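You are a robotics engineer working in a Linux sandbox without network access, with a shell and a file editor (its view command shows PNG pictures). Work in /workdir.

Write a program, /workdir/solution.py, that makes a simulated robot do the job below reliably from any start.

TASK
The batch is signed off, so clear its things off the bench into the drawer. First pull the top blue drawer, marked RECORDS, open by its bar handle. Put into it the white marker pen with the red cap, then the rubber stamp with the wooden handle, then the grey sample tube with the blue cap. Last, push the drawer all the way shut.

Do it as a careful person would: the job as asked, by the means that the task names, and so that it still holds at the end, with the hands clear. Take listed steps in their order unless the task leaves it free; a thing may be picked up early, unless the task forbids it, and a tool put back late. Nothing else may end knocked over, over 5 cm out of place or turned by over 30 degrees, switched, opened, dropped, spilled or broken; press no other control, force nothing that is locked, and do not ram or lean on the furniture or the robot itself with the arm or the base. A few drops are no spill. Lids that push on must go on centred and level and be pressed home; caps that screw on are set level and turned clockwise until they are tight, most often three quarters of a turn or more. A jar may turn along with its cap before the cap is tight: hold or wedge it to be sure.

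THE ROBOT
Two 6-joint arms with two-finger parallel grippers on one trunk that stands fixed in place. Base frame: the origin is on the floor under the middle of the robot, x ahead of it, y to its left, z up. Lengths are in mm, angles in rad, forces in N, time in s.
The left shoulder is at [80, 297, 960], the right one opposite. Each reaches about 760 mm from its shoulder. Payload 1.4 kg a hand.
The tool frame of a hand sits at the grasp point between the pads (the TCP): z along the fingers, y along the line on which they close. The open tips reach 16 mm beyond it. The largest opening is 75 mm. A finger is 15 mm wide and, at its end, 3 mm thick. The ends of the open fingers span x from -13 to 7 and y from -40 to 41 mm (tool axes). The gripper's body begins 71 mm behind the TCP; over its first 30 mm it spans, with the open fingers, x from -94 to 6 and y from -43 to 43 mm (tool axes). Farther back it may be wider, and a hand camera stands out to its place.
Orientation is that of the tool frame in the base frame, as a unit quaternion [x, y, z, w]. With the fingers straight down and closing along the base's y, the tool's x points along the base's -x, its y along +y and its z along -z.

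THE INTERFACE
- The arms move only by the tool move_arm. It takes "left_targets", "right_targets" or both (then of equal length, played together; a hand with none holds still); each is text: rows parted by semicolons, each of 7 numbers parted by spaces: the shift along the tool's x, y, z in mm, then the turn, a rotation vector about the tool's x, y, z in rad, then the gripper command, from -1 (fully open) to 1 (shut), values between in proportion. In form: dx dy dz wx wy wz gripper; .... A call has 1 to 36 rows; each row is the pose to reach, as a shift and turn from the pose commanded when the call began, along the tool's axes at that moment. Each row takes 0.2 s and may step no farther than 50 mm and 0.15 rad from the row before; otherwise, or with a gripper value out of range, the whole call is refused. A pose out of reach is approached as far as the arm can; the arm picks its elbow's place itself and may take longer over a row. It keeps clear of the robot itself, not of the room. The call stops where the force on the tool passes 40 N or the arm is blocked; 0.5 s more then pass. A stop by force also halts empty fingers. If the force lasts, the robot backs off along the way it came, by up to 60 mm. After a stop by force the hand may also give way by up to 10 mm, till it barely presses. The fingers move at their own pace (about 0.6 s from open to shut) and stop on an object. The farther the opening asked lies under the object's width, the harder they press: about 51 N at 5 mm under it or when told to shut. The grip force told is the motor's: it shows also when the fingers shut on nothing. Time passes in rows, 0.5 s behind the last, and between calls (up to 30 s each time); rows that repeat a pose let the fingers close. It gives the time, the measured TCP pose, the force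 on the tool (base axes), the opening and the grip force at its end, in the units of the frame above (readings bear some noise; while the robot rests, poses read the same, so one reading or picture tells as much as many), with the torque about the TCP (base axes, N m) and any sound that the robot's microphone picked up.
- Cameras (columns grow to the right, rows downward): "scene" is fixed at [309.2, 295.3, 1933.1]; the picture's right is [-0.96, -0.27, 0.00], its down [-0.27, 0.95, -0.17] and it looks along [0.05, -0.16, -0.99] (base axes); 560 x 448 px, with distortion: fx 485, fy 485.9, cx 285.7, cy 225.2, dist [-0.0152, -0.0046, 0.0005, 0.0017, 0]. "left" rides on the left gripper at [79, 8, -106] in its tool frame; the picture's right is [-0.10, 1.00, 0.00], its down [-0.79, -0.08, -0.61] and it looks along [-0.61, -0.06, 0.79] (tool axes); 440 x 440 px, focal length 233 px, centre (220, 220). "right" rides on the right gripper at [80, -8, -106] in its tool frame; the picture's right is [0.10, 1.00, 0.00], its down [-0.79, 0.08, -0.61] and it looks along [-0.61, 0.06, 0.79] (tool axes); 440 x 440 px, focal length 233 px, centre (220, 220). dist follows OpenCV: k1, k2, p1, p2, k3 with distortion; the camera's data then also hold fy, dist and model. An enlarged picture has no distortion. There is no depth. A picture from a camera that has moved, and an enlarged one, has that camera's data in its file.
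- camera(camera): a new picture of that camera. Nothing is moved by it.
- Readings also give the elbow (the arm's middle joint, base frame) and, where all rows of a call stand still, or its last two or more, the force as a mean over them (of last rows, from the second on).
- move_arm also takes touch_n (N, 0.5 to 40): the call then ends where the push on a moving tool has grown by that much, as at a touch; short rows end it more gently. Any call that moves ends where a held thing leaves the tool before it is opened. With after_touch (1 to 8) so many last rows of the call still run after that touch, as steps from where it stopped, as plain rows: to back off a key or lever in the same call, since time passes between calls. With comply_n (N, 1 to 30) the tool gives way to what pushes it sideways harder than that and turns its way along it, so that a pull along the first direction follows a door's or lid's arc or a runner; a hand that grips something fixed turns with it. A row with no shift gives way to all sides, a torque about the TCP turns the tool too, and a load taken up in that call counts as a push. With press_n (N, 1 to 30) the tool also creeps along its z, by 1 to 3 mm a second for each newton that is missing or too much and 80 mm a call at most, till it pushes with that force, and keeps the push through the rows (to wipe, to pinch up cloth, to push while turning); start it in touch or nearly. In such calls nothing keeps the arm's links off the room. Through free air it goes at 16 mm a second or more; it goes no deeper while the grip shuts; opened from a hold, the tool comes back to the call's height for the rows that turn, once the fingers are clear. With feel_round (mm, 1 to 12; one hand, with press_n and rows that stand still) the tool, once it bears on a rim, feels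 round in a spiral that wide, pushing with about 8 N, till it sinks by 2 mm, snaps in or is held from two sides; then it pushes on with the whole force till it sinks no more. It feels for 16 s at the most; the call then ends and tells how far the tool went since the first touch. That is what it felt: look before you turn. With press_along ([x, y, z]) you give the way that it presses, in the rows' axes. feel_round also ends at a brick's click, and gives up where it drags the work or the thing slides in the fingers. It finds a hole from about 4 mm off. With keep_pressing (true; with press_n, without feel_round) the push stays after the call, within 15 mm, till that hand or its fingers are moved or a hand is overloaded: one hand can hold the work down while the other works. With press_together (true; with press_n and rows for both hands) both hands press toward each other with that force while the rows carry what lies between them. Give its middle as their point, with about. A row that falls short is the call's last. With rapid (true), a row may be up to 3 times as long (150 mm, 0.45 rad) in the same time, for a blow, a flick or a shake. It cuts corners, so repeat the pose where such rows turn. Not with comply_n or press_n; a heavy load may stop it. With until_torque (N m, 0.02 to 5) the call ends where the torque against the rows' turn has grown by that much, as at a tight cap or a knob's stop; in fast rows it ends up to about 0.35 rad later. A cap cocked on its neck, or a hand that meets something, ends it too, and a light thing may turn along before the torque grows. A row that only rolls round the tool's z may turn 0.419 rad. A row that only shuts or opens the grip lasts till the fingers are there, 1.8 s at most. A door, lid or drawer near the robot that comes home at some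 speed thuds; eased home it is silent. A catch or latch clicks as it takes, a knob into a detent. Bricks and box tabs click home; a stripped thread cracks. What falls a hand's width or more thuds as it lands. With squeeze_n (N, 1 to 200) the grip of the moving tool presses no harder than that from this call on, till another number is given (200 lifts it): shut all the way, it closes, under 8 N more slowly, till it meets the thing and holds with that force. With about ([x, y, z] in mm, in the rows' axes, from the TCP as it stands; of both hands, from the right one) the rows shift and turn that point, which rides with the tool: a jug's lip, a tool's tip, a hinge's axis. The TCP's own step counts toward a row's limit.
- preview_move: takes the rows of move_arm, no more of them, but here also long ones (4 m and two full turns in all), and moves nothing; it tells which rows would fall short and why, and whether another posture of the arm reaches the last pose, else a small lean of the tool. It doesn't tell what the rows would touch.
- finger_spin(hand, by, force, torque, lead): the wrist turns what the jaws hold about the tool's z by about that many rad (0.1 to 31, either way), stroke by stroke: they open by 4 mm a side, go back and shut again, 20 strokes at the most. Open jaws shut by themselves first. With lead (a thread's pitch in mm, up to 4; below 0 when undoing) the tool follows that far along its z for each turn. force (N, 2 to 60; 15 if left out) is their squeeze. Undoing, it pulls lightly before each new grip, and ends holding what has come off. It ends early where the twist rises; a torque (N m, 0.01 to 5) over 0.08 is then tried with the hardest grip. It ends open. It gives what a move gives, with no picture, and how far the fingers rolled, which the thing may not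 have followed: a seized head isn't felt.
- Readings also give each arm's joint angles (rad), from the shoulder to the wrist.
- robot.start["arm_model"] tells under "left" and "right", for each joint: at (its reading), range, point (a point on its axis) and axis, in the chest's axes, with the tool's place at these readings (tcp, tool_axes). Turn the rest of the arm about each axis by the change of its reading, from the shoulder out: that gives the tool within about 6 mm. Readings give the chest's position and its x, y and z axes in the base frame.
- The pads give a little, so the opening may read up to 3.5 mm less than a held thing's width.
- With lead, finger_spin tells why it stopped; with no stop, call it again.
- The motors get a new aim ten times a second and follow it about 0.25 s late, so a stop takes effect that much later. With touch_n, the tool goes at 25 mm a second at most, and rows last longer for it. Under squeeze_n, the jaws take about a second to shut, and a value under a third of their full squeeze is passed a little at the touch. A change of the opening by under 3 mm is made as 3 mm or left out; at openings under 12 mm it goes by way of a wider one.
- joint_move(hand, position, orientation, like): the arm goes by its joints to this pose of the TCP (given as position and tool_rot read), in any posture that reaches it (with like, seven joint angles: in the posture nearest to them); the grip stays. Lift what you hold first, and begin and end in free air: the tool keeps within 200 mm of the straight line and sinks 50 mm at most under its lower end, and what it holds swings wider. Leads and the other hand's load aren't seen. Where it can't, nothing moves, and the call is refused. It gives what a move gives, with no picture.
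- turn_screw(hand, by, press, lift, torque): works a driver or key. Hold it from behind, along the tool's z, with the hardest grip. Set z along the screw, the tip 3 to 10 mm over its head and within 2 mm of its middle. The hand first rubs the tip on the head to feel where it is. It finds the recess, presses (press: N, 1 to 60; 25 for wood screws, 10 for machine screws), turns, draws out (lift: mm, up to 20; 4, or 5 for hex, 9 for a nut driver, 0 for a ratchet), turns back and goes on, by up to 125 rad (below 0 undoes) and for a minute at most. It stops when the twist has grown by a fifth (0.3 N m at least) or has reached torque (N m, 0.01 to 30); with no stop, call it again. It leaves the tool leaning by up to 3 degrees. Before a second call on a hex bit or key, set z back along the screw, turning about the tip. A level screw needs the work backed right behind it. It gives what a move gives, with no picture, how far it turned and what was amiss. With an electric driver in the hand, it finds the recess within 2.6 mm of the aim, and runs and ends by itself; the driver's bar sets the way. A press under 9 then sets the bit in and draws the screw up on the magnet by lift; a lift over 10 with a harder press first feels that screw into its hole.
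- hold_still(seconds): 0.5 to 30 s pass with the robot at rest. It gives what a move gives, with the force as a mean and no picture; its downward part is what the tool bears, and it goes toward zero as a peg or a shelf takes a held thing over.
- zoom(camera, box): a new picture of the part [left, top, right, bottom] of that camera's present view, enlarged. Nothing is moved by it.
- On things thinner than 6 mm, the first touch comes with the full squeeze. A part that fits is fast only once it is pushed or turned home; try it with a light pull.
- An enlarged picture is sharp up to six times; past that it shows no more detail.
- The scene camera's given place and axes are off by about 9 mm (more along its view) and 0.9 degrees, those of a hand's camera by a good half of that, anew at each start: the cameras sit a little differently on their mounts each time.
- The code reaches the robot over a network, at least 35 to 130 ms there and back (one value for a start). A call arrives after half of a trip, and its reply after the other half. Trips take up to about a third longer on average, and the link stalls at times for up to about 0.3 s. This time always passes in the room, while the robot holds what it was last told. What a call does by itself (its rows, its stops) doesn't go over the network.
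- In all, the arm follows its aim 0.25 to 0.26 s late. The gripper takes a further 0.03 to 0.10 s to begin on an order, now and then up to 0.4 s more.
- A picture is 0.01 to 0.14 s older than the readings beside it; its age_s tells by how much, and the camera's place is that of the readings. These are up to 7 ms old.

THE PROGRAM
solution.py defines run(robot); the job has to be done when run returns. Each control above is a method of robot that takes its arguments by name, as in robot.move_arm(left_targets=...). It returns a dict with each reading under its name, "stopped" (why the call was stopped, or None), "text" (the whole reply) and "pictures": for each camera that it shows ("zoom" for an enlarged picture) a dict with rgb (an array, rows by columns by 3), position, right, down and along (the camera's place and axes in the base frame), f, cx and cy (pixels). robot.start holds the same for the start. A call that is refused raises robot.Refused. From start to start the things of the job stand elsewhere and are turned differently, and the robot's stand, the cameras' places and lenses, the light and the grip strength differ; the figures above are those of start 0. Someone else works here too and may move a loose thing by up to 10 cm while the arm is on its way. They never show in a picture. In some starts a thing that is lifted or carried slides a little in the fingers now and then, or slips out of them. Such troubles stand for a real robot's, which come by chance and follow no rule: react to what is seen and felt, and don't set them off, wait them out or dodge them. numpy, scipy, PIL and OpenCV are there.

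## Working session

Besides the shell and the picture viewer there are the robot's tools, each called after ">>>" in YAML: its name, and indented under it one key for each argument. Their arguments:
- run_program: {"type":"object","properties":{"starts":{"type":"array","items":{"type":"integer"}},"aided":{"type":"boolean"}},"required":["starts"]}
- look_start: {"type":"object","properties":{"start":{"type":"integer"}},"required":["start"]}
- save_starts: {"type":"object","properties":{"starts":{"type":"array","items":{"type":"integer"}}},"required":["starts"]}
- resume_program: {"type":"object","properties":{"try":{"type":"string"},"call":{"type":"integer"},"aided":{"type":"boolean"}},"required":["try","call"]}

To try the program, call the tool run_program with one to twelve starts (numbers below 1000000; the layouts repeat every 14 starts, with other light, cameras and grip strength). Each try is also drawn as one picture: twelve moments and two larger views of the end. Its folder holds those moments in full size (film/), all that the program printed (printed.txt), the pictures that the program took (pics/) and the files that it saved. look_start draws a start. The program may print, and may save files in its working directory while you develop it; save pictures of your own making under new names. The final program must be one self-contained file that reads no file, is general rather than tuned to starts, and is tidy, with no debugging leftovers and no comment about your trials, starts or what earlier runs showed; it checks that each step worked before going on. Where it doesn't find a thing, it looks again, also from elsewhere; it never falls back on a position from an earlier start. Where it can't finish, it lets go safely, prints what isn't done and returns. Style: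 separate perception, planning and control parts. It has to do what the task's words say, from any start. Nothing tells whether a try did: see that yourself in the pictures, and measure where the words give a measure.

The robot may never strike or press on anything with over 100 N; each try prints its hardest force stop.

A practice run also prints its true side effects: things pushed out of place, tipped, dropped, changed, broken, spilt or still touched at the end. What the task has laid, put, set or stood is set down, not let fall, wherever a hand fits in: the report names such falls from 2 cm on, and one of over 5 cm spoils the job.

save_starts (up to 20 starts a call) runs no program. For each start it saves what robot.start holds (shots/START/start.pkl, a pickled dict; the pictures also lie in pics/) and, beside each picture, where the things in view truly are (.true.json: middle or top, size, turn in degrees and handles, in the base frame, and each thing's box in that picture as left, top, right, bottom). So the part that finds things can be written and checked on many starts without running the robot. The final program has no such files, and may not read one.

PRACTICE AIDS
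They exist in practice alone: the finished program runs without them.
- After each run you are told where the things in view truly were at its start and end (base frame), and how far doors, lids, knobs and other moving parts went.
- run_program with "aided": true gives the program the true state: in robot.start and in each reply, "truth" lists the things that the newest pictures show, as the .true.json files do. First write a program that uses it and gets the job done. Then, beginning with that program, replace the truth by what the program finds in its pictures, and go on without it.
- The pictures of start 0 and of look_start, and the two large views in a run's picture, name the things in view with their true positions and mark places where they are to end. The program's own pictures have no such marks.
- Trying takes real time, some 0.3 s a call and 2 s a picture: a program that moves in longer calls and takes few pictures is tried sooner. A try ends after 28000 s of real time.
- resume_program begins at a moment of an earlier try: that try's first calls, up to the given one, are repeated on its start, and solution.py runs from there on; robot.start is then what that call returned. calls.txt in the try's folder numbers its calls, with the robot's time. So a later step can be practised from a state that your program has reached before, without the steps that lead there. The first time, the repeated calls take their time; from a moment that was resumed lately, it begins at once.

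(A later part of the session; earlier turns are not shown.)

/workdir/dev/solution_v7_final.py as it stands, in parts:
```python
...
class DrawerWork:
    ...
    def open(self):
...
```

View /workdir/runs/023_start182/film.png

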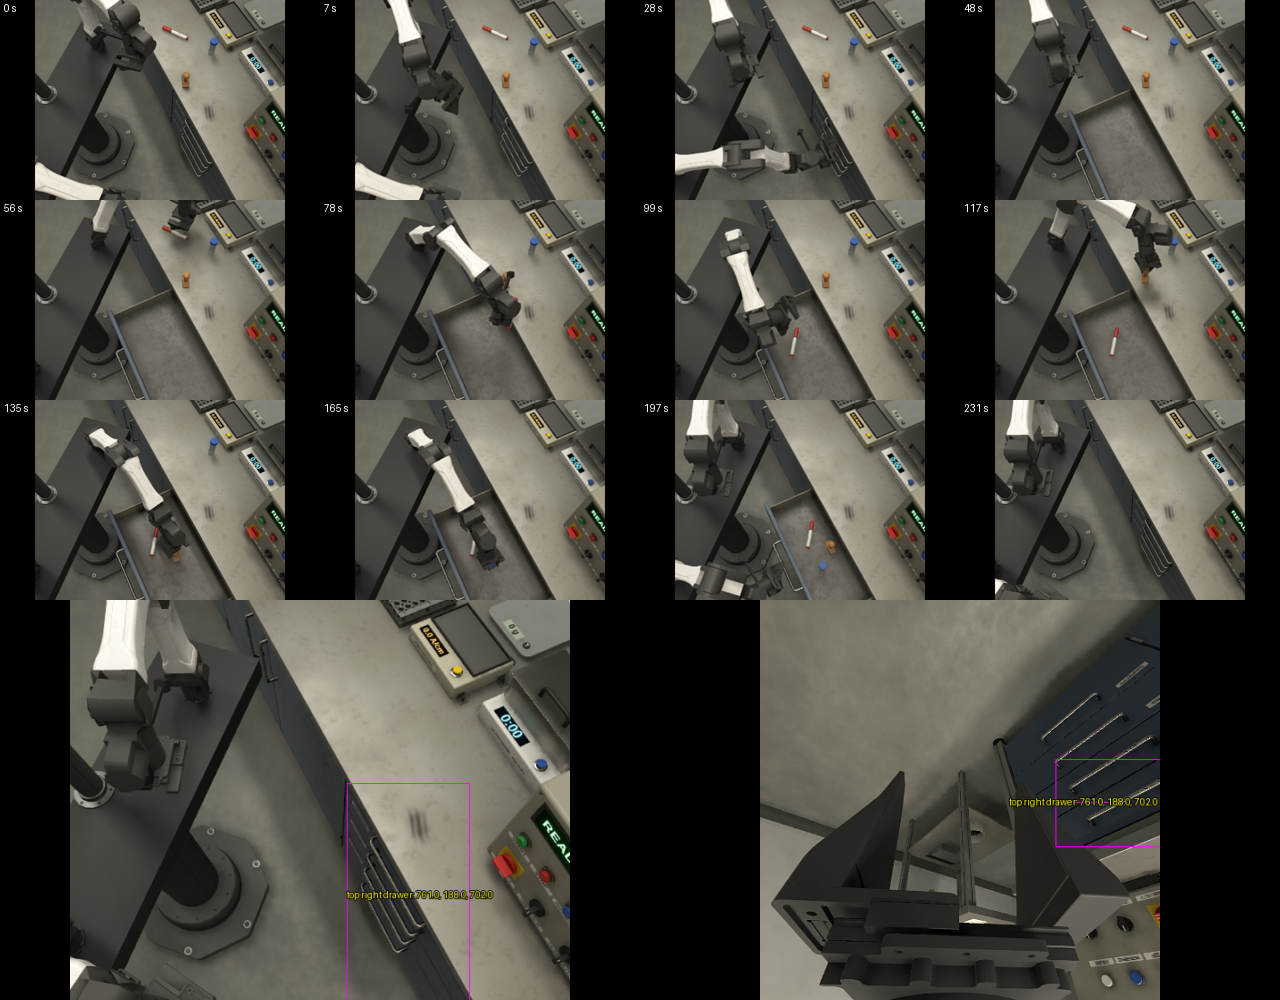

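View /workdir/runs/023_start185/film.png

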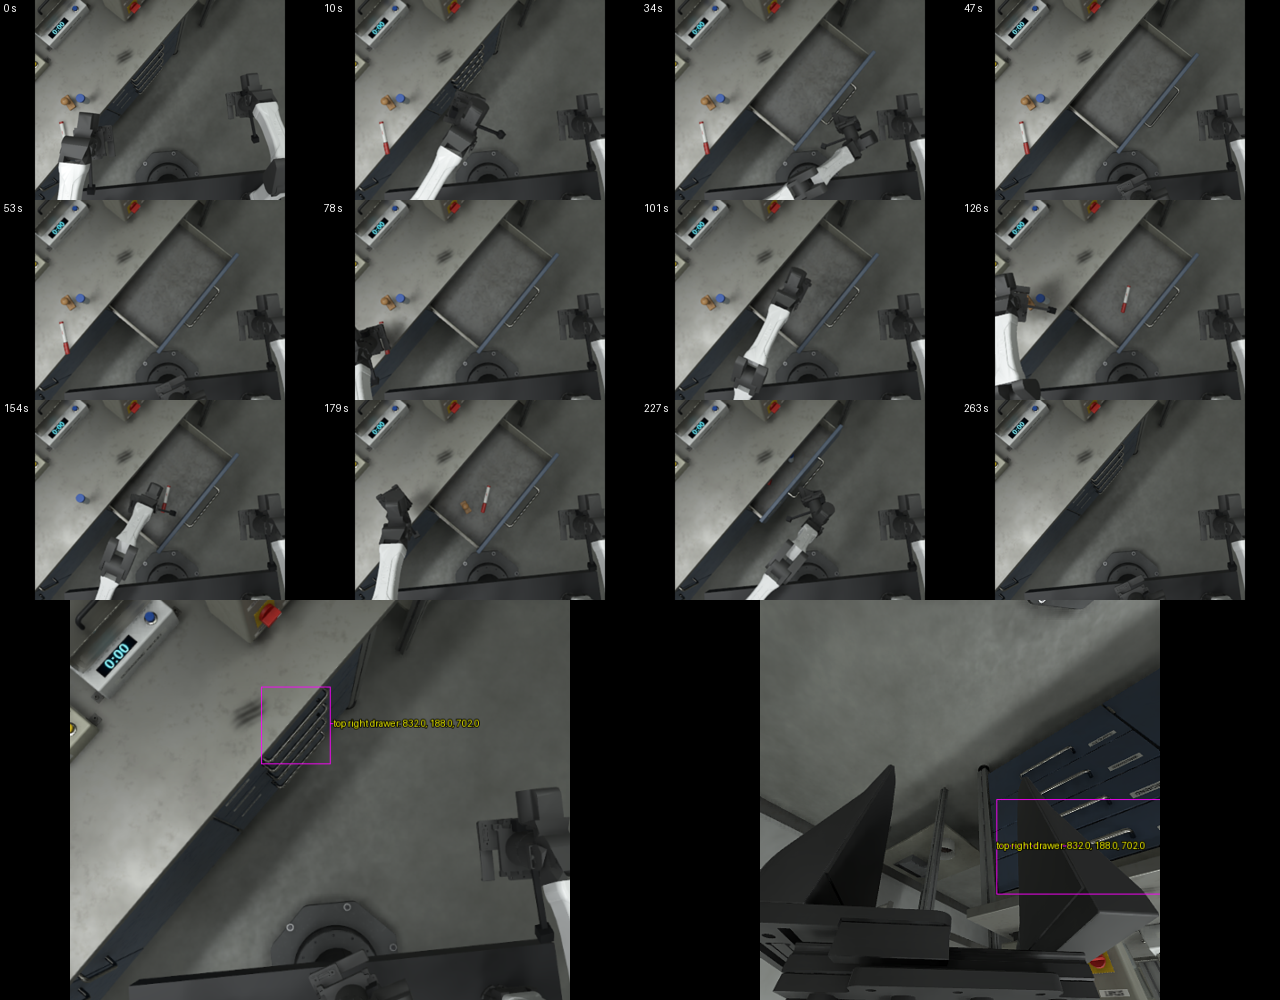

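```bash
cd /workdir; ls runs/023_start182 runs/023_start182/film; ls runs/023_start182/pics | tail -8; head -c 1500 runs/023_start182/calls.txt; echo; for d in runs/023_*; do echo $d $(grep -c -i "squeeze" $d/calls.txt) $(grep -i -o "thud[a-z]*\|left the tool\|leaves the\|slip[a-z]*\|stopped[^;]*" $d/calls.txt | sort | uniq -c | tr '\n' ' '); done
```

```text
runs/023_start182:
calls.txt
film
film.png
pics
printed.txt
solution.py

runs/023_start182/film:
00_0s.png
01_7s.png
02_28s.png
03_48s.png
04_56s.png
05_78s.png
06_99s.png
07_117s.png
08_135s.png
09_165s.png
10_197s.png
11_231s.png
104_left.json
104_left.png
107_left.json
107_left.png
109_left.json
109_left.png
125_left.json
125_left.png
1 0.5 s camera
2 1.8 s camera
3 1.9 s zoom
4 2.3 s zoom
5 2.7 s zoom
6 3.0 s zoom
7 3.4 s zoom
8 6.8 s move_arm
9 6.9 s camera
10 11.6 s move_arm
11 13.6 s move_arm
12 17.0 s move_arm
13 18.1 s move_arm
14 18.2 s camera
15 21.2 s move_arm
16 21.3 s camera
17 22.9 s move_arm
18 25.4 s move_arm
19 25.6 s camera
20 27.5 s move_arm
21 29.8 s move_arm
22 31.6 s move_arm
23 33.7 s move_arm
24 35.5 s move_arm
25 37.2 s move_arm
26 38.0 s move_arm
27 38.9 s joint_move
28 40.1 s move_arm
29 42.6 s move_arm
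30 43.9 s move_arm
31 47.8 s move_arm
32 47.9 s camera
33 48.1 s camera
34 48.2 s zoom
35 48.5 s zoom
36 48.7 s zoom
37 51.1 s move_arm
38 51.2 s camera
39 56.0 s move_arm
40 56.1 s camera
41 58.0 s move_arm
42 59.9 s move_arm
43 60.0 s camera
44 61.4 s move_arm
45 64.0 s move_arm
46 67.5 s move_arm
47 68.3 s joint_move
48 70.2 s move_arm
49 77.6 s move_arm
50 81.8 s move_arm
51 83.7 s move_arm
52 86.3 s move_arm
53 89.0 s move_arm
54 89.8 s joint_move
55 91.0 s move_arm
56 93.5 s move_arm
57 93.6 s camera
58 93.9 s camera
59 94.1 s zoom
60 94.3 s zoom
61 98.0 s move_arm
62 99.2 s move_arm
63 99.3 s camera
64 105.0 s move_arm
65 105.2 s camera
66 107.5 s move_arm
67 108.4 s move_arm
68 108.5 s camera
69 110.8 s move_arm
70 114.3 s move_arm
71 115.2 s joint_move
72 117.0 s move_arm
73 123.2 s move_arm
74 125.1 s move_arm
75 127.7 s move_arm
76 130.4 s move_arm
77 131.2 s joint_move
78 132.5 s move_arm
79 134.9 s move_arm
80 135.1 s camera
81 135.4 s camera
82 135.6 s zoom
83 140.6 s 
runs/023_start182 0
runs/023_start183 0
runs/023_start184 0
runs/023_start185 0
runs/023_start186 0
runs/023_start187 0
runs/023_start188 0
runs/023_start189 0
runs/023_start190 0
runs/023_start191 0
runs/023_start192 0
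runs/023_start193 0
```

```bash
cd /workdir; for d in runs/023_*; do echo $d joint_moves $(grep -c joint_move $d/calls.txt) : $(grep joint_move $d/calls.txt | awk '{printf "%s ", $2}'); done; tail -42 runs/023_start185/calls.txt | tr '\n' ';'; ls runs/023_start185/film
```

```text
runs/023_start182 joint_moves 8 : 38.9 68.3 89.8 115.2 131.2 155.5 174.6 219.5
runs/023_start183 joint_moves 8 : 36.1 69.7 92.3 113.6 128.6 154.6 173.4 216.8
runs/023_start184 joint_moves 8 : 37.5 67.8 87.9 111.3 130.8 154.4 169.0 212.5
runs/023_start185 joint_moves 8 : 36.2 90.7 110.8 135.7 154.8 177.1 194.4 252.9
runs/023_start186 joint_moves 8 : 41.9 76.9 97.8 132.7 151.0 173.4 189.7 234.2
runs/023_start187 joint_moves 9 : 35.0 66.8 100.4 118.9 144.6 160.1 184.5 202.0 252.8
runs/023_start188 joint_moves 8 : 37.2 77.7 96.9 120.5 137.1 158.8 176.2 242.7
runs/023_start189 joint_moves 8 : 44.0 82.0 104.6 131.4 150.8 176.2 195.0 246.5
runs/023_start190 joint_moves 8 : 36.8 75.6 98.3 121.8 140.1 161.7 177.6 225.6
runs/023_start191 joint_moves 8 : 33.3 64.0 86.3 108.4 125.8 150.9 168.2 223.1
runs/023_start192 joint_moves 10 : 33.7 63.2 74.4 100.2 121.2 146.4 163.5 188.6 207.4 256.5
runs/023_start193 joint_moves 9 : 35.2 62.4 89.5 114.2 140.3 159.5 182.8 198.2 249.0
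108 178.9 s move_arm;109 186.6 s move_arm;110 188.4 s move_arm;111 191.0 s move_arm;112 193.6 s move_arm;113 194.4 s joint_move;114 195.6 s move_arm;115 197.9 s move_arm;116 198.0 s camera;117 202.6 s move_arm;118 207.2 s move_arm;119 208.4 s move_arm;120 210.2 s move_arm;121 211.0 s move_arm;122 211.9 s move_arm;123 212.7 s move_arm;124 213.5 s move_arm;125 215.3 s move_arm;126 216.1 s move_arm;127 216.9 s move_arm;128 219.1 s move_arm;129 222.1 s move_arm;130 224.6 s move_arm;131 227.2 s move_arm;132 229.8 s move_arm;133 234.6 s move_arm;134 235.8 s move_arm;135 237.0 s move_arm;136 238.2 s move_arm;137 239.5 s move_arm;138 241.3 s move_arm;139 243.1 s move_arm;140 244.9 s move_arm;141 246.7 s move_arm;142 248.5 s move_arm;143 250.3 s move_arm;144 252.1 s move_arm;145 252.9 s joint_move;146 254.1 s move_arm;147 256.5 s move_arm;148 258.1 s move_arm;149 263.1 s move_arm;00_0s.png
01_10s.png
02_34s.png
03_47s.png
04_53s.png
05_78s.png
06_101s.png
07_126s.png
08_154s.png
09_179s.png
10_227s.png
11_263s.png
```

View /workdir/runs/023_start185/film/10_227s.png

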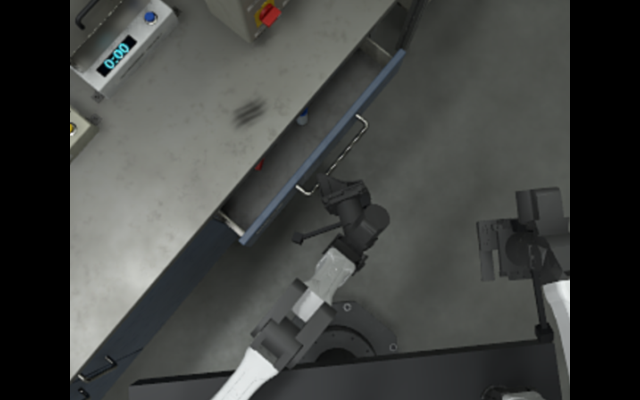

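```bash
cd /workdir; python3 - <<'E'
import glob,cv2,numpy as np,os
rows=[]
for s,(a,b) in {187:(50,105),192:(50,105),193:(48,95)}.items():
    d=f'runs/023_start{s}'
    calls={int(l.split()[0]):(float(l.split()[1]),l.split()[3]) for l in open(d+'/calls.txt') if l[0].isdigit()}
    print(s,' '.join(f"{n}:{t}{c[0]}" for n,(t,c) in calls.items() if a<t<b))
    ims=[]
    for f in sorted(glob.glob(d+'/pics/*.png')):
        n=int(os.path.basename(f)[:3])
        if n in calls and a<calls[n][0]<b and 'zoom' not in f:
            im=cv2.resize(cv2.imread(f),(260,260) if 'scene' not in f else (260,260))
            cv2.putText(im,f"{s} #{n} {calls[n][0]}s",(3,250),0,0.5,(0,255,255),1)
            ims.append(im)
    print(len(ims))
    ims=ims[:8]+[np.zeros((260,260,3),np.uint8)]*(8-len(ims[:8]))
    rows+= [np.hstack(ims[:4]),np.hstack(ims[4:])]
cv2.imwrite('dev/retry.png',np.vstack(rows))
E
```

```text
187 37:51.6m 38:51.7c 39:53.3m 40:55.1m 41:55.9m 42:56.0c 43:57.3m 44:60.0m 45:62.6m 46:66.0m 47:66.8j 48:69.0m 49:70.2m 50:71.5m 51:73.9m 52:76.2m 53:77.4m 54:77.5c 55:78.0c 56:78.1z 57:78.2z 58:78.3z 59:79.9m 60:80.0c 61:83.9m 62:83.9c 63:86.0m 64:87.8m 65:88.6m 66:88.8c 67:90.3m 68:92.9m 69:95.5m 70:99.1m 71:100.4j 72:102.2m
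8
192 38:54.1m 39:54.1c 40:56.4m 41:56.5c 42:58.9m 43:62.5m 44:63.2j 45:65.0m 46:66.5m 47:68.3m 48:70.9m 49:73.5m 50:74.4j 51:75.5m 52:78.0m 53:78.0c 54:78.6c 55:78.7z 56:78.9z 57:79.1z 58:79.2z 59:79.5z 60:81.7m 61:82.9m 62:83.0c 63:88.1m 64:88.2c 65:90.1m 66:91.9m 67:92.0c 68:93.4m 69:96.0m 70:99.4m 71:100.2j 72:102.0m
5
193 37:51.4m 38:52.6m 39:52.7c 40:56.0m 41:56.1c 42:57.6m 43:58.8m 44:59.6m 45:60.4m 46:61.3m 47:61.4c 48:62.4j 49:64.8m 50:67.0m 51:68.2m 52:68.3c 53:68.7c 54:68.8z 55:69.0z 56:70.9m 57:71.0c 58:74.7m 59:74.8c 60:76.6m 61:78.5m 62:79.3m 63:80.1m 64:81.1m 65:81.2c 66:82.4m 67:85.0m 68:88.7m 69:89.5j 70:91.3m
9
```

View /workdir/dev/retry.png

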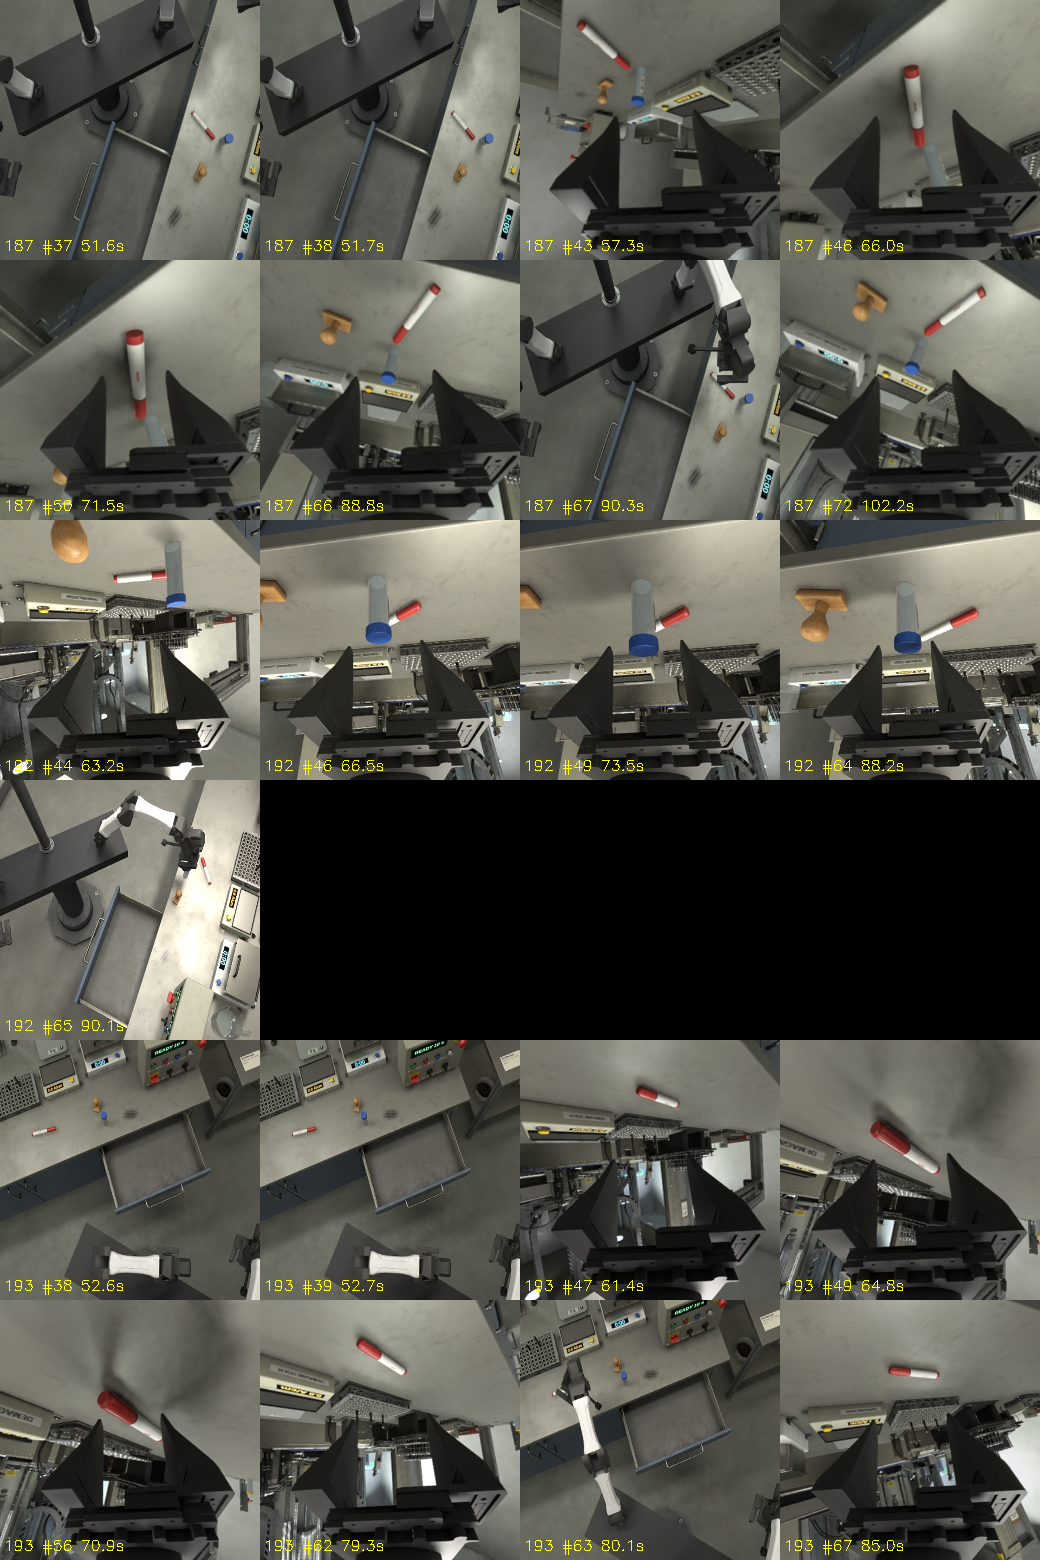

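```bash
cd /workdir; cmp solution.py dev/solution_v7_final.py && cat > solution.py <<'E'
def run(robot):
    s = robot.start
    print(s.get("stopped"), "|", {k: s[k] for k in s if k.startswith("left_") and any(w in k for w in ("position", "gap", "force"))}, [ (k, s[k]) for k in s if "sound" in k or "reach" in k])
E
```

```text
(no output)
```

>>> resume_program:
  try: "023_start187"
  call: 47

```text
start 187: the program ran to its end; ended at 67 s after 0 calls; force stops 0; side effects: marker is still touched; picture: runs/024_start187/film.png
truly, at the start (base frame, mm): top right drawer middle [832.0, 118.0, 702.0], slid to 0.0 (shut 0.0, open 400.0); marker pen middle [464.0, 328.0, 859.0], turned 21.0 degrees; rubber stamp middle [607.0, 243.0, 889.0], turned 125.0 degrees; short tool tube middle [549.0, 381.0, 897.0], turned -134.0 degrees; tube cap middle [549.0, 381.0, 940.0], turned -134.0 degrees; tool pallet middle [488.0, 714.0, 870.0], turned -45.0 degrees; short sample mill middle [460.0, 785.0, 899.0], turned -45.0 degrees
truly, at the end (base frame, mm): top right drawer middle [593.0, -121.0, 702.0], slid to 337.2 (shut 0.0, open 400.0); marker pen middle [467.0, 323.0, 858.0], turned 20.0 degrees; top right drawer top [621.0, -94.0, 677.0], turned -45.0 degrees; rubber stamp middle [607.0, 243.0, 889.0], turned 125.0 degrees; short tool tube middle [549.0, 381.0, 897.0], turned -134.0 degrees; tube cap middle [549.0, 381.0, 940.0], turned -134.0 degrees; pulse key middle [687.0, 439.0, 909.0], slid to -0.0 (shut 0.0, open 4.0); tool pallet middle [488.0, 714.0, 870.0], turned -45.0 degrees; right cupboard door middle [331.0, 396.0, 456.0], turned to 0.0 degrees (shut 0.0, open 100.0)
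truly, parts that move: top right drawer slides from 0 (shut) to 400 (open) mm: 0 at the start, 0 to 337.2 on the way, 337.2 at the end; main switch turns from 0 (shut) to 90 (open) degrees: 90 at the start, 90 to 90 on the way, 90 at the end; time dial turns from 0 (shut) to 120 (open) degrees: 0 at the start, 0 to 0 on the way, 0 at the end; second right drawer slides from 0 (shut) to 400 (open) mm: 0 at the start, 0 to 0 on the way, 0 at the end; clamp switch turns from 0 (shut) to 60 (open) degrees: 0 at the start, 0 to 0 on the way, 0 at the end; third right drawer slides from 0 (shut) to 400 (open) mm: 0 at the start, 0 to 0 on the way, 0 at the end; bath key slides from 0 (shut) to 4 (open) mm: -0 at the start, -0 to -0 on the way, -0 at the end; pulse key slides from 0 (shut) to 4 (open) mm: -0 at the start, -0 to -0 on the way, -0 at the end
None | {'left_position': [434.4, 311.8, 866.9], 'left_ft_force': [-0.5, -0.5, -0.1], 'left_finger_gap': 15.8, 'left_grasp_force': 20.1} []
```

>>> resume_program:
  try: "023_start187"
  call: 48

```text
start 187: the program ran to its end; ended at 69 s after 0 calls; force stops 0; side effects: none; picture: runs/025_start187/film.png
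truly, at the start (base frame, mm): top right drawer middle [832.0, 118.0, 702.0], slid to 0.0 (shut 0.0, open 400.0); marker pen middle [464.0, 328.0, 859.0], turned 21.0 degrees; rubber stamp middle [607.0, 243.0, 889.0], turned 125.0 degrees; short tool tube middle [549.0, 381.0, 897.0], turned -134.0 degrees; tube cap middle [549.0, 381.0, 940.0], turned -134.0 degrees; tool pallet middle [488.0, 714.0, 870.0], turned -45.0 degrees; short sample mill middle [460.0, 785.0, 899.0], turned -45.0 degrees
truly, at the end (base frame, mm): top right drawer middle [593.0, -121.0, 702.0], slid to 337.2 (shut 0.0, open 400.0); marker pen middle [463.0, 325.0, 858.0], turned 24.0 degrees; top right drawer top [621.0, -94.0, 677.0], turned -45.0 degrees; rubber stamp middle [607.0, 243.0, 889.0], turned 125.0 degrees; short tool tube middle [549.0, 381.0, 897.0], turned -134.0 degrees; tube cap middle [549.0, 381.0, 940.0], turned -134.0 degrees; pulse key middle [687.0, 439.0, 909.0], slid to -0.0 (shut 0.0, open 4.0); tool pallet middle [488.0, 714.0, 870.0], turned -45.0 degrees
truly, parts that move: top right drawer slides from 0 (shut) to 400 (open) mm: 0 at the start, 0 to 337.2 on the way, 337.2 at the end; pulse key slides from 0 (shut) to 4 (open) mm: -0 at the start, -0 to -0 on the way, -0 at the end; right cupboard door turns from 0 (shut) to 100 (open) degrees: 0 at the start, 0 to 0 on the way, 0 at the end
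stopped in row 6 (left hand): the held thing left the tool; the commanded pose is now the measured one | {'left_position': [433.4, 313.3, 907.8], 'left_ft_force': [1.0, -0.3, 0.2], 'left_finger_gap': 0.0, 'left_grasp_force': 22.7} []
```

>>> resume_program:
  try: "023_start193"
  call: 48

```text
start 193: the program ran to its end; ended at 62 s after 0 calls; force stops 0; side effects: none; picture: runs/026_start193/film.png
truly, at the start (base frame, mm): top right drawer middle [832.0, 471.0, 702.0], slid to 0.0 (shut 0.0, open 400.0); marker pen middle [416.0, 834.0, 859.0], turned -52.0 degrees; rubber stamp middle [655.0, 621.0, 889.0], turned 17.0 degrees; short tool tube middle [602.0, 542.0, 897.0], turned -67.0 degrees; tube cap middle [602.0, 542.0, 940.0], turned -67.0 degrees
truly, at the end (base frame, mm): top right drawer middle [593.0, 232.0, 702.0], slid to 338.2 (shut 0.0, open 400.0); marker pen middle [416.0, 834.0, 859.0], turned -52.0 degrees; top right drawer top [620.0, 259.0, 677.0], turned -45.0 degrees; rubber stamp middle [655.0, 621.0, 889.0], turned 17.0 degrees; short tool tube middle [602.0, 542.0, 897.0], turned -67.0 degrees; pulse key middle [687.0, 793.0, 909.0], slid to -0.0 (shut 0.0, open 4.0); tool pallet middle [488.0, 1068.0, 870.0], turned -45.0 degrees; long sample mill middle [544.0, 1054.0, 919.0], turned 15.0 degrees; short sample mill middle [502.0, 1096.0, 899.0], turned -15.0 degrees; tube cap middle [602.0, 542.0, 940.0], turned -67.0 degrees; bench scale tare button middle [827.0, 947.0, 869.0], slid to -0.0 (shut 0.0, open 2.0); right cupboard door middle [331.0, 749.0, 456.0], turned to 0.0 degrees (shut 0.0, open 100.0)
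truly, parts that move: top right drawer slides from 0 (shut) to 400 (open) mm: 0 at the start, 0 to 338.2 on the way, 338.2 at the end; start key slides from 0 (shut) to 4 (open) mm: -0 at the start, -0 to -0 on the way, -0 at the end; main switch turns from 0 (shut) to 90 (open) degrees: 90 at the start, 90 to 90 on the way, 90 at the end; stop key slides from 0 (shut) to 4 (open) mm: -0 at the start, -0 to -0 on the way, -0 at the end; time dial turns from 0 (shut) to 120 (open) degrees: 0 at the start, 0 to 0 on the way, 0 at the end; reference key slides from 0 (shut) to 4 (open) mm: -0 at the start, -0 to -0 on the way, -0 at the end; clamp switch turns from 0 (shut) to 60 (open) degrees: 0 at the start, 0 to 0 on the way, 0 at the end; second right drawer slides from 0 (shut) to 400 (open) mm: 0 at the start, 0 to 0 on the way, 0 at the end
None | {'left_position': [431.9, 790.7, 879.7], 'left_ft_force': [3.3, 2.5, 1.0], 'left_finger_gap': 62.2, 'left_grasp_force': 0.1} []
```

```bash
cd /workdir; cp dev/solution_v7_final.py solution.py; md5sum solution.py
```

```text
234cfdb92f77658426ac7292145301e0  solution.py
```

>>> run_program:
  starts: [194,195,202,205,206,207,219,220,221,241]

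```text
start 194: the program ran to its end; ended at 245 s after 129 calls; force stops 0; side effects: none; picture: runs/027_start194/film.png
truly, at the start (base frame, mm): top right drawer middle [832.0, 400.0, 702.0], slid to 0.0 (shut 0.0, open 400.0); marker pen middle [359.0, 759.0, 859.0], turned -140.0 degrees; rubber stamp middle [494.0, 513.0, 889.0], turned 47.0 degrees; short tool tube middle [438.0, 629.0, 897.0], turned 113.0 degrees; tube cap middle [438.0, 629.0, 940.0], turned 113.0 degrees
truly, at the end (base frame, mm): top right drawer middle [832.0, 400.0, 702.0], slid to 0.0 (shut 0.0, open 400.0); marker pen middle [829.0, 428.0, 686.0], turned 148.0 degrees; rubber stamp middle [807.0, 343.0, 716.0], turned -15.0 degrees; short tool tube middle [726.0, 548.0, 724.0], turned 35.0 degrees
truly, parts that move: top right drawer slides from 0 (shut) to 400 (open) mm: 0 at the start, 0 to 334.2 on the way, 0 at the end; main switch turns from 0 (shut) to 90 (open) degrees: 90 at the start, 90 to 90 on the way, 90 at the end; start key slides from 0 (shut) to 4 (open) mm: -0 at the start, -0 to -0 on the way, -0 at the end; time dial turns from 0 (shut) to 120 (open) degrees: 0 at the start, 0 to 0 on the way, 0 at the end; stop key slides from 0 (shut) to 4 (open) mm: -0 at the start, -0 to -0 on the way, -0 at the end; second right drawer slides from 0 (shut) to 400 (open) mm: 0 at the start, 0 to 0 on the way, 0 at the end; clamp switch turns from 0 (shut) to 60 (open) degrees: 0 at the start, 0 to 0 on the way, 0 at the end; third right drawer slides from 0 (shut) to 400 (open) mm: 0 at the start, 0 to 0 on the way, 0 at the end
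The marker pen, the rubber stamp and the sample tube are in the drawer, and it is shut.

start 195: the program ran to its end; ended at 249 s after 139 calls; force stops 0; side effects: none; picture: runs/027_start195/film.png
truly, at the start (base frame, mm): top right drawer middle [620.0, 400.0, 702.0], slid to 0.0 (shut 0.0, open 400.0); marker pen middle [205.0, 769.0, 859.0], turned 158.0 degrees; rubber stamp middle [378.0, 390.0, 889.0], turned 91.0 degrees; short tool tube middle [353.0, 555.0, 897.0], turned 9.0 degrees; tube cap middle [353.0, 555.0, 940.0], turned 9.0 degrees; start key middle [652.0, 305.0, 1050.0], slid to -0.0 (shut 0.0, open 4.0); main switch middle [657.0, 296.0, 950.0], turned to 90.0 degrees (shut 0.0, open 90.0); stop key middle [698.0, 259.0, 1050.0], slid to -0.0 (shut 0.0, open 4.0); pulse key middle [474.0, 722.0, 909.0], slid to -0.0 (shut 0.0, open 4.0); bath key middle [691.0, 542.0, 919.0], slid to -0.0 (shut 0.0, open 4.0)
truly, at the end (base frame, mm): top right drawer middle [620.0, 400.0, 702.0], slid to -0.0 (shut 0.0, open 400.0); marker pen middle [648.0, 411.0, 686.0], turned 149.0 degrees; short tool tube middle [653.0, 321.0, 724.0], turned -72.0 degrees
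truly, parts that move: top right drawer slides from 0 (shut) to 400 (open) mm: 0 at the start, 0 to 335.4 on the way, -0 at the end; start key slides from 0 (shut) to 4 (open) mm: -0 at the start, -0 to -0 on the way, -0 at the end; main switch turns from 0 (shut) to 90 (open) degrees: 90 at the start, 90 to 90 on the way, 90 at the end; stop key slides from 0 (shut) to 4 (open) mm: -0 at the start, -0 to -0 on the way, -0 at the end; pulse key slides from 0 (shut) to 4 (open) mm: -0 at the start, -0 to -0 on the way, -0 at the end; bath key slides from 0 (shut) to 4 (open) mm: -0 at the start, -0 to -0 on the way, -0 at the end; time dial turns from 0 (shut) to 120 (open) degrees: 0 at the start, 0 to 0 on the way, 0 at the end; reference key slides from 0 (shut) to 4 (open) mm: -0 at the start, -0 to -0 on the way, -0 at the end
The marker pen, the rubber stamp and the sample tube are in the drawer, and it is shut.

start 202: the program ran to its end; ended at 257 s after 142 calls; force stops 0; side effects: none; picture: runs/027_start202/film.png
truly, at the start (base frame, mm): top right drawer middle [655.0, 721.0, 702.0], slid to 0.0 (shut 0.0, open 400.0); marker pen middle [213.0, 598.0, 859.0], turned -163.0 degrees; rubber stamp middle [409.0, 664.0, 889.0], turned 26.0 degrees; short tool tube middle [313.0, 649.0, 897.0], turned 155.0 degrees; tube cap middle [313.0, 649.0, 940.0], turned 155.0 degrees; pulse key middle [325.0, 846.0, 909.0], slid to -0.0 (shut 0.0, open 4.0); long sample mill middle [40.0, 930.0, 919.0], turned 60.0 degrees; tool pallet middle [-10.0, 900.0, 870.0], turned 0.0 degrees
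truly, at the end (base frame, mm): top right drawer middle [655.0, 721.0, 702.0], slid to -0.0 (shut 0.0, open 400.0); marker pen middle [570.0, 712.0, 687.0], turned -140.0 degrees; rubber stamp middle [656.0, 663.0, 716.0], turned -5.0 degrees; short tool tube middle [460.0, 720.0, 724.0], turned -16.0 degrees
truly, parts that move: top right drawer slides from 0 (shut) to 400 (open) mm: 0 at the start, 0 to 334.3 on the way, -0 at the end; pulse key slides from 0 (shut) to 4 (open) mm: -0 at the start, -0 to -0 on the way, -0 at the end; start key slides from 0 (shut) to 4 (open) mm: -0 at the start, -0 to -0 on the way, -0 at the end; main switch turns from 0 (shut) to 90 (open) degrees: 90 at the start, 90 to 90 on the way, 90 at the end; time dial turns from 0 (shut) to 120 (open) degrees: 0 at the start, 0 to 0 on the way, 0 at the end; stop key slides from 0 (shut) to 4 (open) mm: -0 at the start, -0 to -0 on the way, -0 at the end; second right drawer slides from 0 (shut) to 400 (open) mm: 0 at the start, 0 to 0 on the way, 0 at the end; third right drawer slides from 0 (shut) to 400 (open) mm: 0 at the start, 0 to 0 on the way, 0 at the end
The marker pen, the rubber stamp and the sample tube are in the drawer, and it is shut.

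start 205: the program ran to its end; ended at 256 s after 138 calls; force stops 0; side effects: none; picture: runs/027_start205/film.png
truly, at the start (base frame, mm): top right drawer middle [771.0, -5.0, 702.0], slid to 0.0 (shut 0.0, open 400.0); marker pen middle [626.0, 497.0, 859.0], turned -106.0 degrees; rubber stamp middle [754.0, 189.0, 889.0], turned 177.0 degrees; short tool tube middle [646.0, 373.0, 897.0], turned 157.0 degrees; clamp switch middle [723.0, -285.0, 950.0], turned to 0.0 degrees (shut 0.0, open 60.0); time dial middle [723.0, -195.0, 950.0], turned to 0.0 degrees (shut 0.0, open 120.0); park key middle [726.0, -290.0, 1050.0], slid to -0.0 (shut 0.0, open 4.0); reference key middle [726.0, -225.0, 1050.0], slid to -0.0 (shut 0.0, open 4.0); tube cap middle [646.0, 373.0, 940.0], turned 157.0 degrees; main switch middle [724.0, -105.0, 950.0], turned to 90.0 degrees (shut 0.0, open 90.0); emergency stop middle [703.0, -330.0, 1130.0], slid to -0.0 (shut 0.0, open 8.0); stop key middle [726.0, -160.0, 1050.0], slid to -0.0 (shut 0.0, open 4.0); start key middle [726.0, -95.0, 1050.0], slid to -0.0 (shut 0.0, open 4.0)
truly, at the end (base frame, mm): top right drawer middle [771.0, -5.0, 702.0], slid to 0.0 (shut 0.0, open 400.0); marker pen middle [732.0, -131.0, 686.0], turned 104.0 degrees; rubber stamp middle [779.0, -8.0, 716.0], turned 144.0 degrees; short tool tube middle [736.0, 71.0, 724.0], turned 40.0 degrees; emergency stop middle [703.0, -330.0, 1130.0], slid to -0.0 (shut 0.0, open 8.0); clamp switch middle [723.0, -285.0, 950.0], turned to 0.0 degrees (shut 0.0, open 60.0); park key middle [726.0, -290.0, 1050.0], slid to -0.0 (shut 0.0, open 4.0); reference key middle [726.0, -225.0, 1050.0], slid to -0.0 (shut 0.0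, open 4.0); time dial middle [723.0, -195.0, 950.0], turned to 0.0 degrees (shut 0.0, open 120.0); stop key middle [726.0, -160.0, 1050.0], slid to -0.0 (shut 0.0, open 4.0)
truly, parts that move: top right drawer slides from 0 (shut) to 400 (open) mm: 0 at the start, 0 to 258.9 on the way, 0 at the end; clamp switch turns from 0 (shut) to 60 (open) degrees: 0 at the start, 0 to 0 on the way, 0 at the end; time dial turns from 0 (shut) to 120 (open) degrees: 0 at the start, 0 to 0 on the way, 0 at the end; park key slides from 0 (shut) to 4 (open) mm: -0 at the start, -0 to -0 on the way, -0 at the end; reference key slides from 0 (shut) to 4 (open) mm: -0 at the start, -0 to -0 on the way, -0 at the end; main switch turns from 0 (shut) to 90 (open) degrees: 90 at the start, 90 to 90 on the way, 90 at the end; emergency stop slides from 0 (shut) to 8 (open) mm: -0 at the start, -0 to -0 on the way, -0 at the end; stop key slides from 0 (shut) to 4 (open) mm: -0 at the start, -0 to -0 on the way, -0 at the end
The marker pen, the rubber stamp and the sample tube are in the drawer, and it is shut.

start 206: the program ran to its end; ended at 334 s after 200 calls; force stops 0; side effects: none; picture: runs/027_start206/film.png
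truly, at the start (base frame, mm): top right drawer middle [832.0, 471.0, 702.0], slid to 0.0 (shut 0.0, open 400.0); marker pen middle [431.0, 806.0, 859.0], turned 173.0 degrees; rubber stamp middle [489.0, 596.0, 889.0], turned 124.0 degrees; short tool tube middle [376.0, 730.0, 897.0], turned -150.0 degrees; tube cap middle [376.0, 730.0, 940.0], turned -150.0 degrees
truly, at the end (base frame, mm): top right drawer middle [832.0, 471.0, 702.0], slid to -0.0 (shut 0.0, open 400.0); marker pen middle [801.0, 416.0, 687.0], turned 105.0 degrees; short tool tube middle [903.0, 432.0, 724.0], turned 136.0 degrees
truly, parts that move: top right drawer slides from 0 (shut) to 400 (open) mm: 0 at the start, 0 to 336.3 on the way, -0 at the end; main switch turns from 0 (shut) to 90 (open) degrees: 90 at the start, 90 to 90 on the way, 90 at the end; time dial turns from 0 (shut) to 120 (open) degrees: 0 at the start, 0 to 0 on the way, 0 at the end; start key slides from 0 (shut) to 4 (open) mm: -0 at the start, -0 to -0 on the way, -0 at the end; stop key slides from 0 (shut) to 4 (open) mm: -0 at the start, -0 to -0 on the way, -0 at the end; second right drawer slides from 0 (shut) to 400 (open) mm: 0 at the start, 0 to 0 on the way, 0 at the end; clamp switch turns from 0 (shut) to 60 (open) degrees: 0 at the start, 0 to 0 on the way, 0 at the end; reference key slides from 0 (shut) to 4 (open) mm: -0 at the start, -0 to -0 on the way, -0 at the end
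The marker pen, the rubber stamp and the sample tube are in the drawer, and it is shut.

start 207: the program ran to its end; ended at 229 s after 132 calls; force stops 0; side effects: none; picture: runs/027_start207/film.png
truly, at the start (base frame, mm): top right drawer middle [832.0, 471.0, 702.0], slid to 0.0 (shut 0.0, open 400.0); marker pen middle [416.0, 834.0, 859.0], turned -52.0 degrees; rubber stamp middle [655.0, 621.0, 889.0], turned 17.0 degrees; short tool tube middle [602.0, 542.0, 897.0], turned -67.0 degrees; tube cap middle [602.0, 542.0, 940.0], turned -67.0 degrees
truly, at the end (base frame, mm): top right drawer middle [832.0, 471.0, 702.0], slid to -0.0 (shut 0.0, open 400.0); marker pen middle [940.0, 441.0, 687.0], turned 162.0 degrees; top right drawer top [859.0, 499.0, 677.0], turned -45.0 degrees; rubber stamp middle [832.0, 422.0, 716.0], turned -71.0 degrees; short tool tube middle [810.0, 541.0, 724.0], turned -84.0 degrees
truly, parts that move: top right drawer slides from 0 (shut) to 400 (open) mm: 0 at the start, 0 to 336.2 on the way, -0 at the end; start key slides from 0 (shut) to 4 (open) mm: -0 at the start, -0 to -0 on the way, -0 at the end; main switch turns from 0 (shut) to 90 (open) degrees: 90 at the start, 90 to 90 on the way, 90 at the end; stop key slides from 0 (shut) to 4 (open) mm: -0 at the start, -0 to -0 on the way, -0 at the end; time dial turns from 0 (shut) to 120 (open) degrees: 0 at the start, 0 to 0 on the way, 0 at the end; second right drawer slides from 0 (shut) to 400 (open) mm: 0 at the start, 0 to 0 on the way, 0 at the end; clamp switch turns from 0 (shut) to 60 (open) degrees: 0 at the start, 0 to 0 on the way, 0 at the end; third right drawer slides from 0 (shut) to 400 (open) mm: 0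 at the start, 0 to 0 on the way, 0 at the end
The marker pen, the rubber stamp and the sample tube are in the drawer, and it is shut.

start 219: the program ran to its end; ended at 258 s after 140 calls; force stops 0; side effects: none; picture: runs/027_start219/film.png
truly, at the start (base frame, mm): top right drawer middle [771.0, -5.0, 702.0], slid to 0.0 (shut 0.0, open 400.0); marker pen middle [626.0, 497.0, 859.0], turned -106.0 degrees; rubber stamp middle [754.0, 189.0, 889.0], turned 177.0 degrees; short tool tube middle [646.0, 373.0, 897.0], turned 157.0 degrees; clamp switch middle [723.0, -285.0, 950.0], turned to 0.0 degrees (shut 0.0, open 60.0); time dial middle [723.0, -195.0, 950.0], turned to 0.0 degrees (shut 0.0, open 120.0); park key middle [726.0, -290.0, 1050.0], slid to -0.0 (shut 0.0, open 4.0); tube cap middle [646.0, 373.0, 940.0], turned 157.0 degrees; reference key middle [726.0, -225.0, 1050.0], slid to -0.0 (shut 0.0, open 4.0); main switch middle [724.0, -105.0, 950.0], turned to 90.0 degrees (shut 0.0, open 90.0); emergency stop middle [703.0, -330.0, 1130.0], slid to -0.0 (shut 0.0, open 8.0); stop key middle [726.0, -160.0, 1050.0], slid to -0.0 (shut 0.0, open 4.0); start key middle [726.0, -95.0, 1050.0], slid to -0.0 (shut 0.0, open 4.0)
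truly, at the end (base frame, mm): top right drawer middle [771.0, -5.0, 702.0], slid to -0.0 (shut 0.0, open 400.0); marker pen middle [731.0, -138.0, 687.0], turned 104.0 degrees; rubber stamp middle [808.0, -87.0, 716.0], turned 126.0 degrees; short tool tube middle [742.0, -1.0, 724.0], turned 42.0 degrees; emergency stop middle [703.0, -330.0, 1130.0], slid to -0.0 (shut 0.0, open 8.0); clamp switch middle [723.0, -285.0, 950.0], turned to 0.0 degrees (shut 0.0, open 60.0); park key middle [726.0, -290.0, 1050.0], slid to -0.0 (shut 0.0, open 4.0); reference key middle [726.0, -225.0, 1050.0], slid to -0.0 (shut 0.0, open 4.0); time dial middle [723.0, -195.0, 950.0], turned to 0.0 degrees (shut 0.0, open 120.0); stop key middle [726.0, -160.0, 1050.0], slid to -0.0 (shut 0.0, open 4.0)
truly, parts that move: top right drawer slides from 0 (shut) to 400 (open) mm: 0 at the start, 0 to 277.5 on the way, -0 at the end; clamp switch turns from 0 (shut) to 60 (open) degrees: 0 at the start, 0 to 0 on the way, 0 at the end; time dial turns from 0 (shut) to 120 (open) degrees: 0 at the start, 0 to 0 on the way, 0 at the end; park key slides from 0 (shut) to 4 (open) mm: -0 at the start, -0 to -0 on the way, -0 at the end; reference key slides from 0 (shut) to 4 (open) mm: -0 at the start, -0 to -0 on the way, -0 at the end; main switch turns from 0 (shut) to 90 (open) degrees: 90 at the start, 90 to 90 on the way, 90 at the end; emergency stop slides from 0 (shut) to 8 (open) mm: -0 at the start, -0 to -0 on the way, -0 at the end; stop key slides from 0 (shut) to 4 (open) mm: -0 at the start, -0 to -0 on the way, -0 at the end
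The marker pen, the rubber stamp and the sample tube are in the drawer, and it is shut.

start 220: the program ran to its end; ended at 274 s after 156 calls; force stops 0; side effects: none; picture: runs/027_start220/film.png
truly, at the start (base frame, mm): top right drawer middle [832.0, 471.0, 702.0], slid to 0.0 (shut 0.0, open 400.0); marker pen middle [431.0, 806.0, 859.0], turned 173.0 degrees; rubber stamp middle [489.0, 596.0, 889.0], turned 124.0 degrees; short tool tube middle [376.0, 730.0, 897.0], turned -150.0 degrees; tube cap middle [376.0, 730.0, 940.0], turned -150.0 degrees
truly, at the end (base frame, mm): top right drawer middle [832.0, 471.0, 702.0], slid to 0.0 (shut 0.0, open 400.0); marker pen middle [899.0, 452.0, 686.0], turned 120.0 degrees; rubber stamp middle [782.0, 476.0, 716.0], turned 60.0 degrees; short tool tube middle [838.0, 393.0, 724.0], turned 138.0 degrees
truly, parts that move: top right drawer slides from 0 (shut) to 400 (open) mm: 0 at the start, 0 to 335.8 on the way, 0 at the end; main switch turns from 0 (shut) to 90 (open) degrees: 90 at the start, 90 to 90 on the way, 90 at the end; start key slides from 0 (shut) to 4 (open) mm: -0 at the start, -0 to -0 on the way, -0 at the end; time dial turns from 0 (shut) to 120 (open) degrees: 0 at the start, 0 to 0 on the way, 0 at the end; stop key slides from 0 (shut) to 4 (open) mm: -0 at the start, -0 to -0 on the way, -0 at the end; reference key slides from 0 (shut) to 4 (open) mm: -0 at the start, -0 to -0 on the way, -0 at the end; clamp switch turns from 0 (shut) to 60 (open) degrees: 0 at the start, 0 to 0 on the way, 0 at the end; second right drawer slides from 0 (shut) to 400 (open) mm: 0 at the start, 0 to 0 on the way, 0 at the end
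The marker pen, the rubber stamp and the sample tube are in the drawer, and it is shut.

start 221: the program ran to its end; ended at 241 s after 134 calls; force stops 0; side effects: none; picture: runs/027_start221/film.png
truly, at the start (base frame, mm): top right drawer middle [832.0, 471.0, 702.0], slid to 0.0 (shut 0.0, open 400.0); marker pen middle [416.0, 834.0, 859.0], turned -52.0 degrees; rubber stamp middle [655.0, 621.0, 889.0], turned 17.0 degrees; short tool tube middle [602.0, 542.0, 897.0], turned -67.0 degrees; tube cap middle [602.0, 542.0, 940.0], turned -67.0 degrees
truly, at the end (base frame, mm): top right drawer middle [832.0, 471.0, 702.0], slid to -0.0 (shut 0.0, open 400.0); marker pen middle [921.0, 411.0, 687.0], turned 147.0 degrees; top right drawer top [859.0, 499.0, 677.0], turned -45.0 degrees; rubber stamp middle [810.0, 391.0, 716.0], turned -81.0 degrees; short tool tube middle [844.0, 518.0, 724.0], turned -98.0 degrees
truly, parts that move: top right drawer slides from 0 (shut) to 400 (open) mm: 0 at the start, 0 to 336.2 on the way, -0 at the end; start key slides from 0 (shut) to 4 (open) mm: -0 at the start, -0 to -0 on the way, -0 at the end; main switch turns from 0 (shut) to 90 (open) degrees: 90 at the start, 90 to 90 on the way, 90 at the end; stop key slides from 0 (shut) to 4 (open) mm: -0 at the start, -0 to -0 on the way, -0 at the end; time dial turns from 0 (shut) to 120 (open) degrees: 0 at the start, 0 to 0 on the way, 0 at the end; reference key slides from 0 (shut) to 4 (open) mm: -0 at the start, -0 to -0 on the way, -0 at the end; clamp switch turns from 0 (shut) to 60 (open) degrees: 0 at the start, 0 to 0 on the way, 0 at the end; second right drawer slides from 0 (shut) to 400 (open) mm: 0 at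 the start, 0 to 0 on the way, 0 at the end
The marker pen, the rubber stamp and the sample tube are in the drawer, and it is shut.

start 241: the program ran to its end; ended at 235 s after 129 calls; force stops 0; side effects: none; picture: runs/027_start241/film.png
truly, at the start (base frame, mm): top right drawer middle [832.0, 188.0, 702.0], slid to 0.0 (shut 0.0, open 400.0); marker pen middle [381.0, 421.0, 859.0], turned -171.0 degrees; rubber stamp middle [524.0, 392.0, 889.0], turned 30.0 degrees; short tool tube middle [525.0, 322.0, 897.0], turned 136.0 degrees; tube cap middle [525.0, 322.0, 940.0], turned 136.0 degrees
truly, at the end (base frame, mm): top right drawer middle [832.0, 188.0, 702.0], slid to 0.0 (shut 0.0, open 400.0); marker pen middle [733.0, 273.0, 686.0], turned 87.0 degrees; rubber stamp middle [857.0, 210.0, 716.0], turned 72.0 degrees; short tool tube middle [664.0, 262.0, 724.0], turned 149.0 degrees
truly, parts that move: top right drawer slides from 0 (shut) to 400 (open) mm: 0 at the start, 0 to 337.8 on the way, 0 at the end; main switch turns from 0 (shut) to 90 (open) degrees: 90 at the start, 90 to 90 on the way, 90 at the end; second right drawer slides from 0 (shut) to 400 (open) mm: 0 at the start, 0 to 0 on the way, 0 at the end; time dial turns from 0 (shut) to 120 (open) degrees: 0 at the start, 0 to 0 on the way, 0 at the end; start key slides from 0 (shut) to 4 (open) mm: -0 at the start, -0 to -0 on the way, -0 at the end; stop key slides from 0 (shut) to 4 (open) mm: -0 at the start, -0 to -0 on the way, -0 at the end; third right drawer slides from 0 (shut) to 400 (open) mm: 0 at the start, 0 to 0 on the way, 0 at the end; clamp switch turns from 0 (shut) to 60 (open) degrees: 0 at the start, 0 to 0 on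 the way, 0 at the end
The marker pen, the rubber stamp and the sample tube are in the drawer, and it is shut.
```

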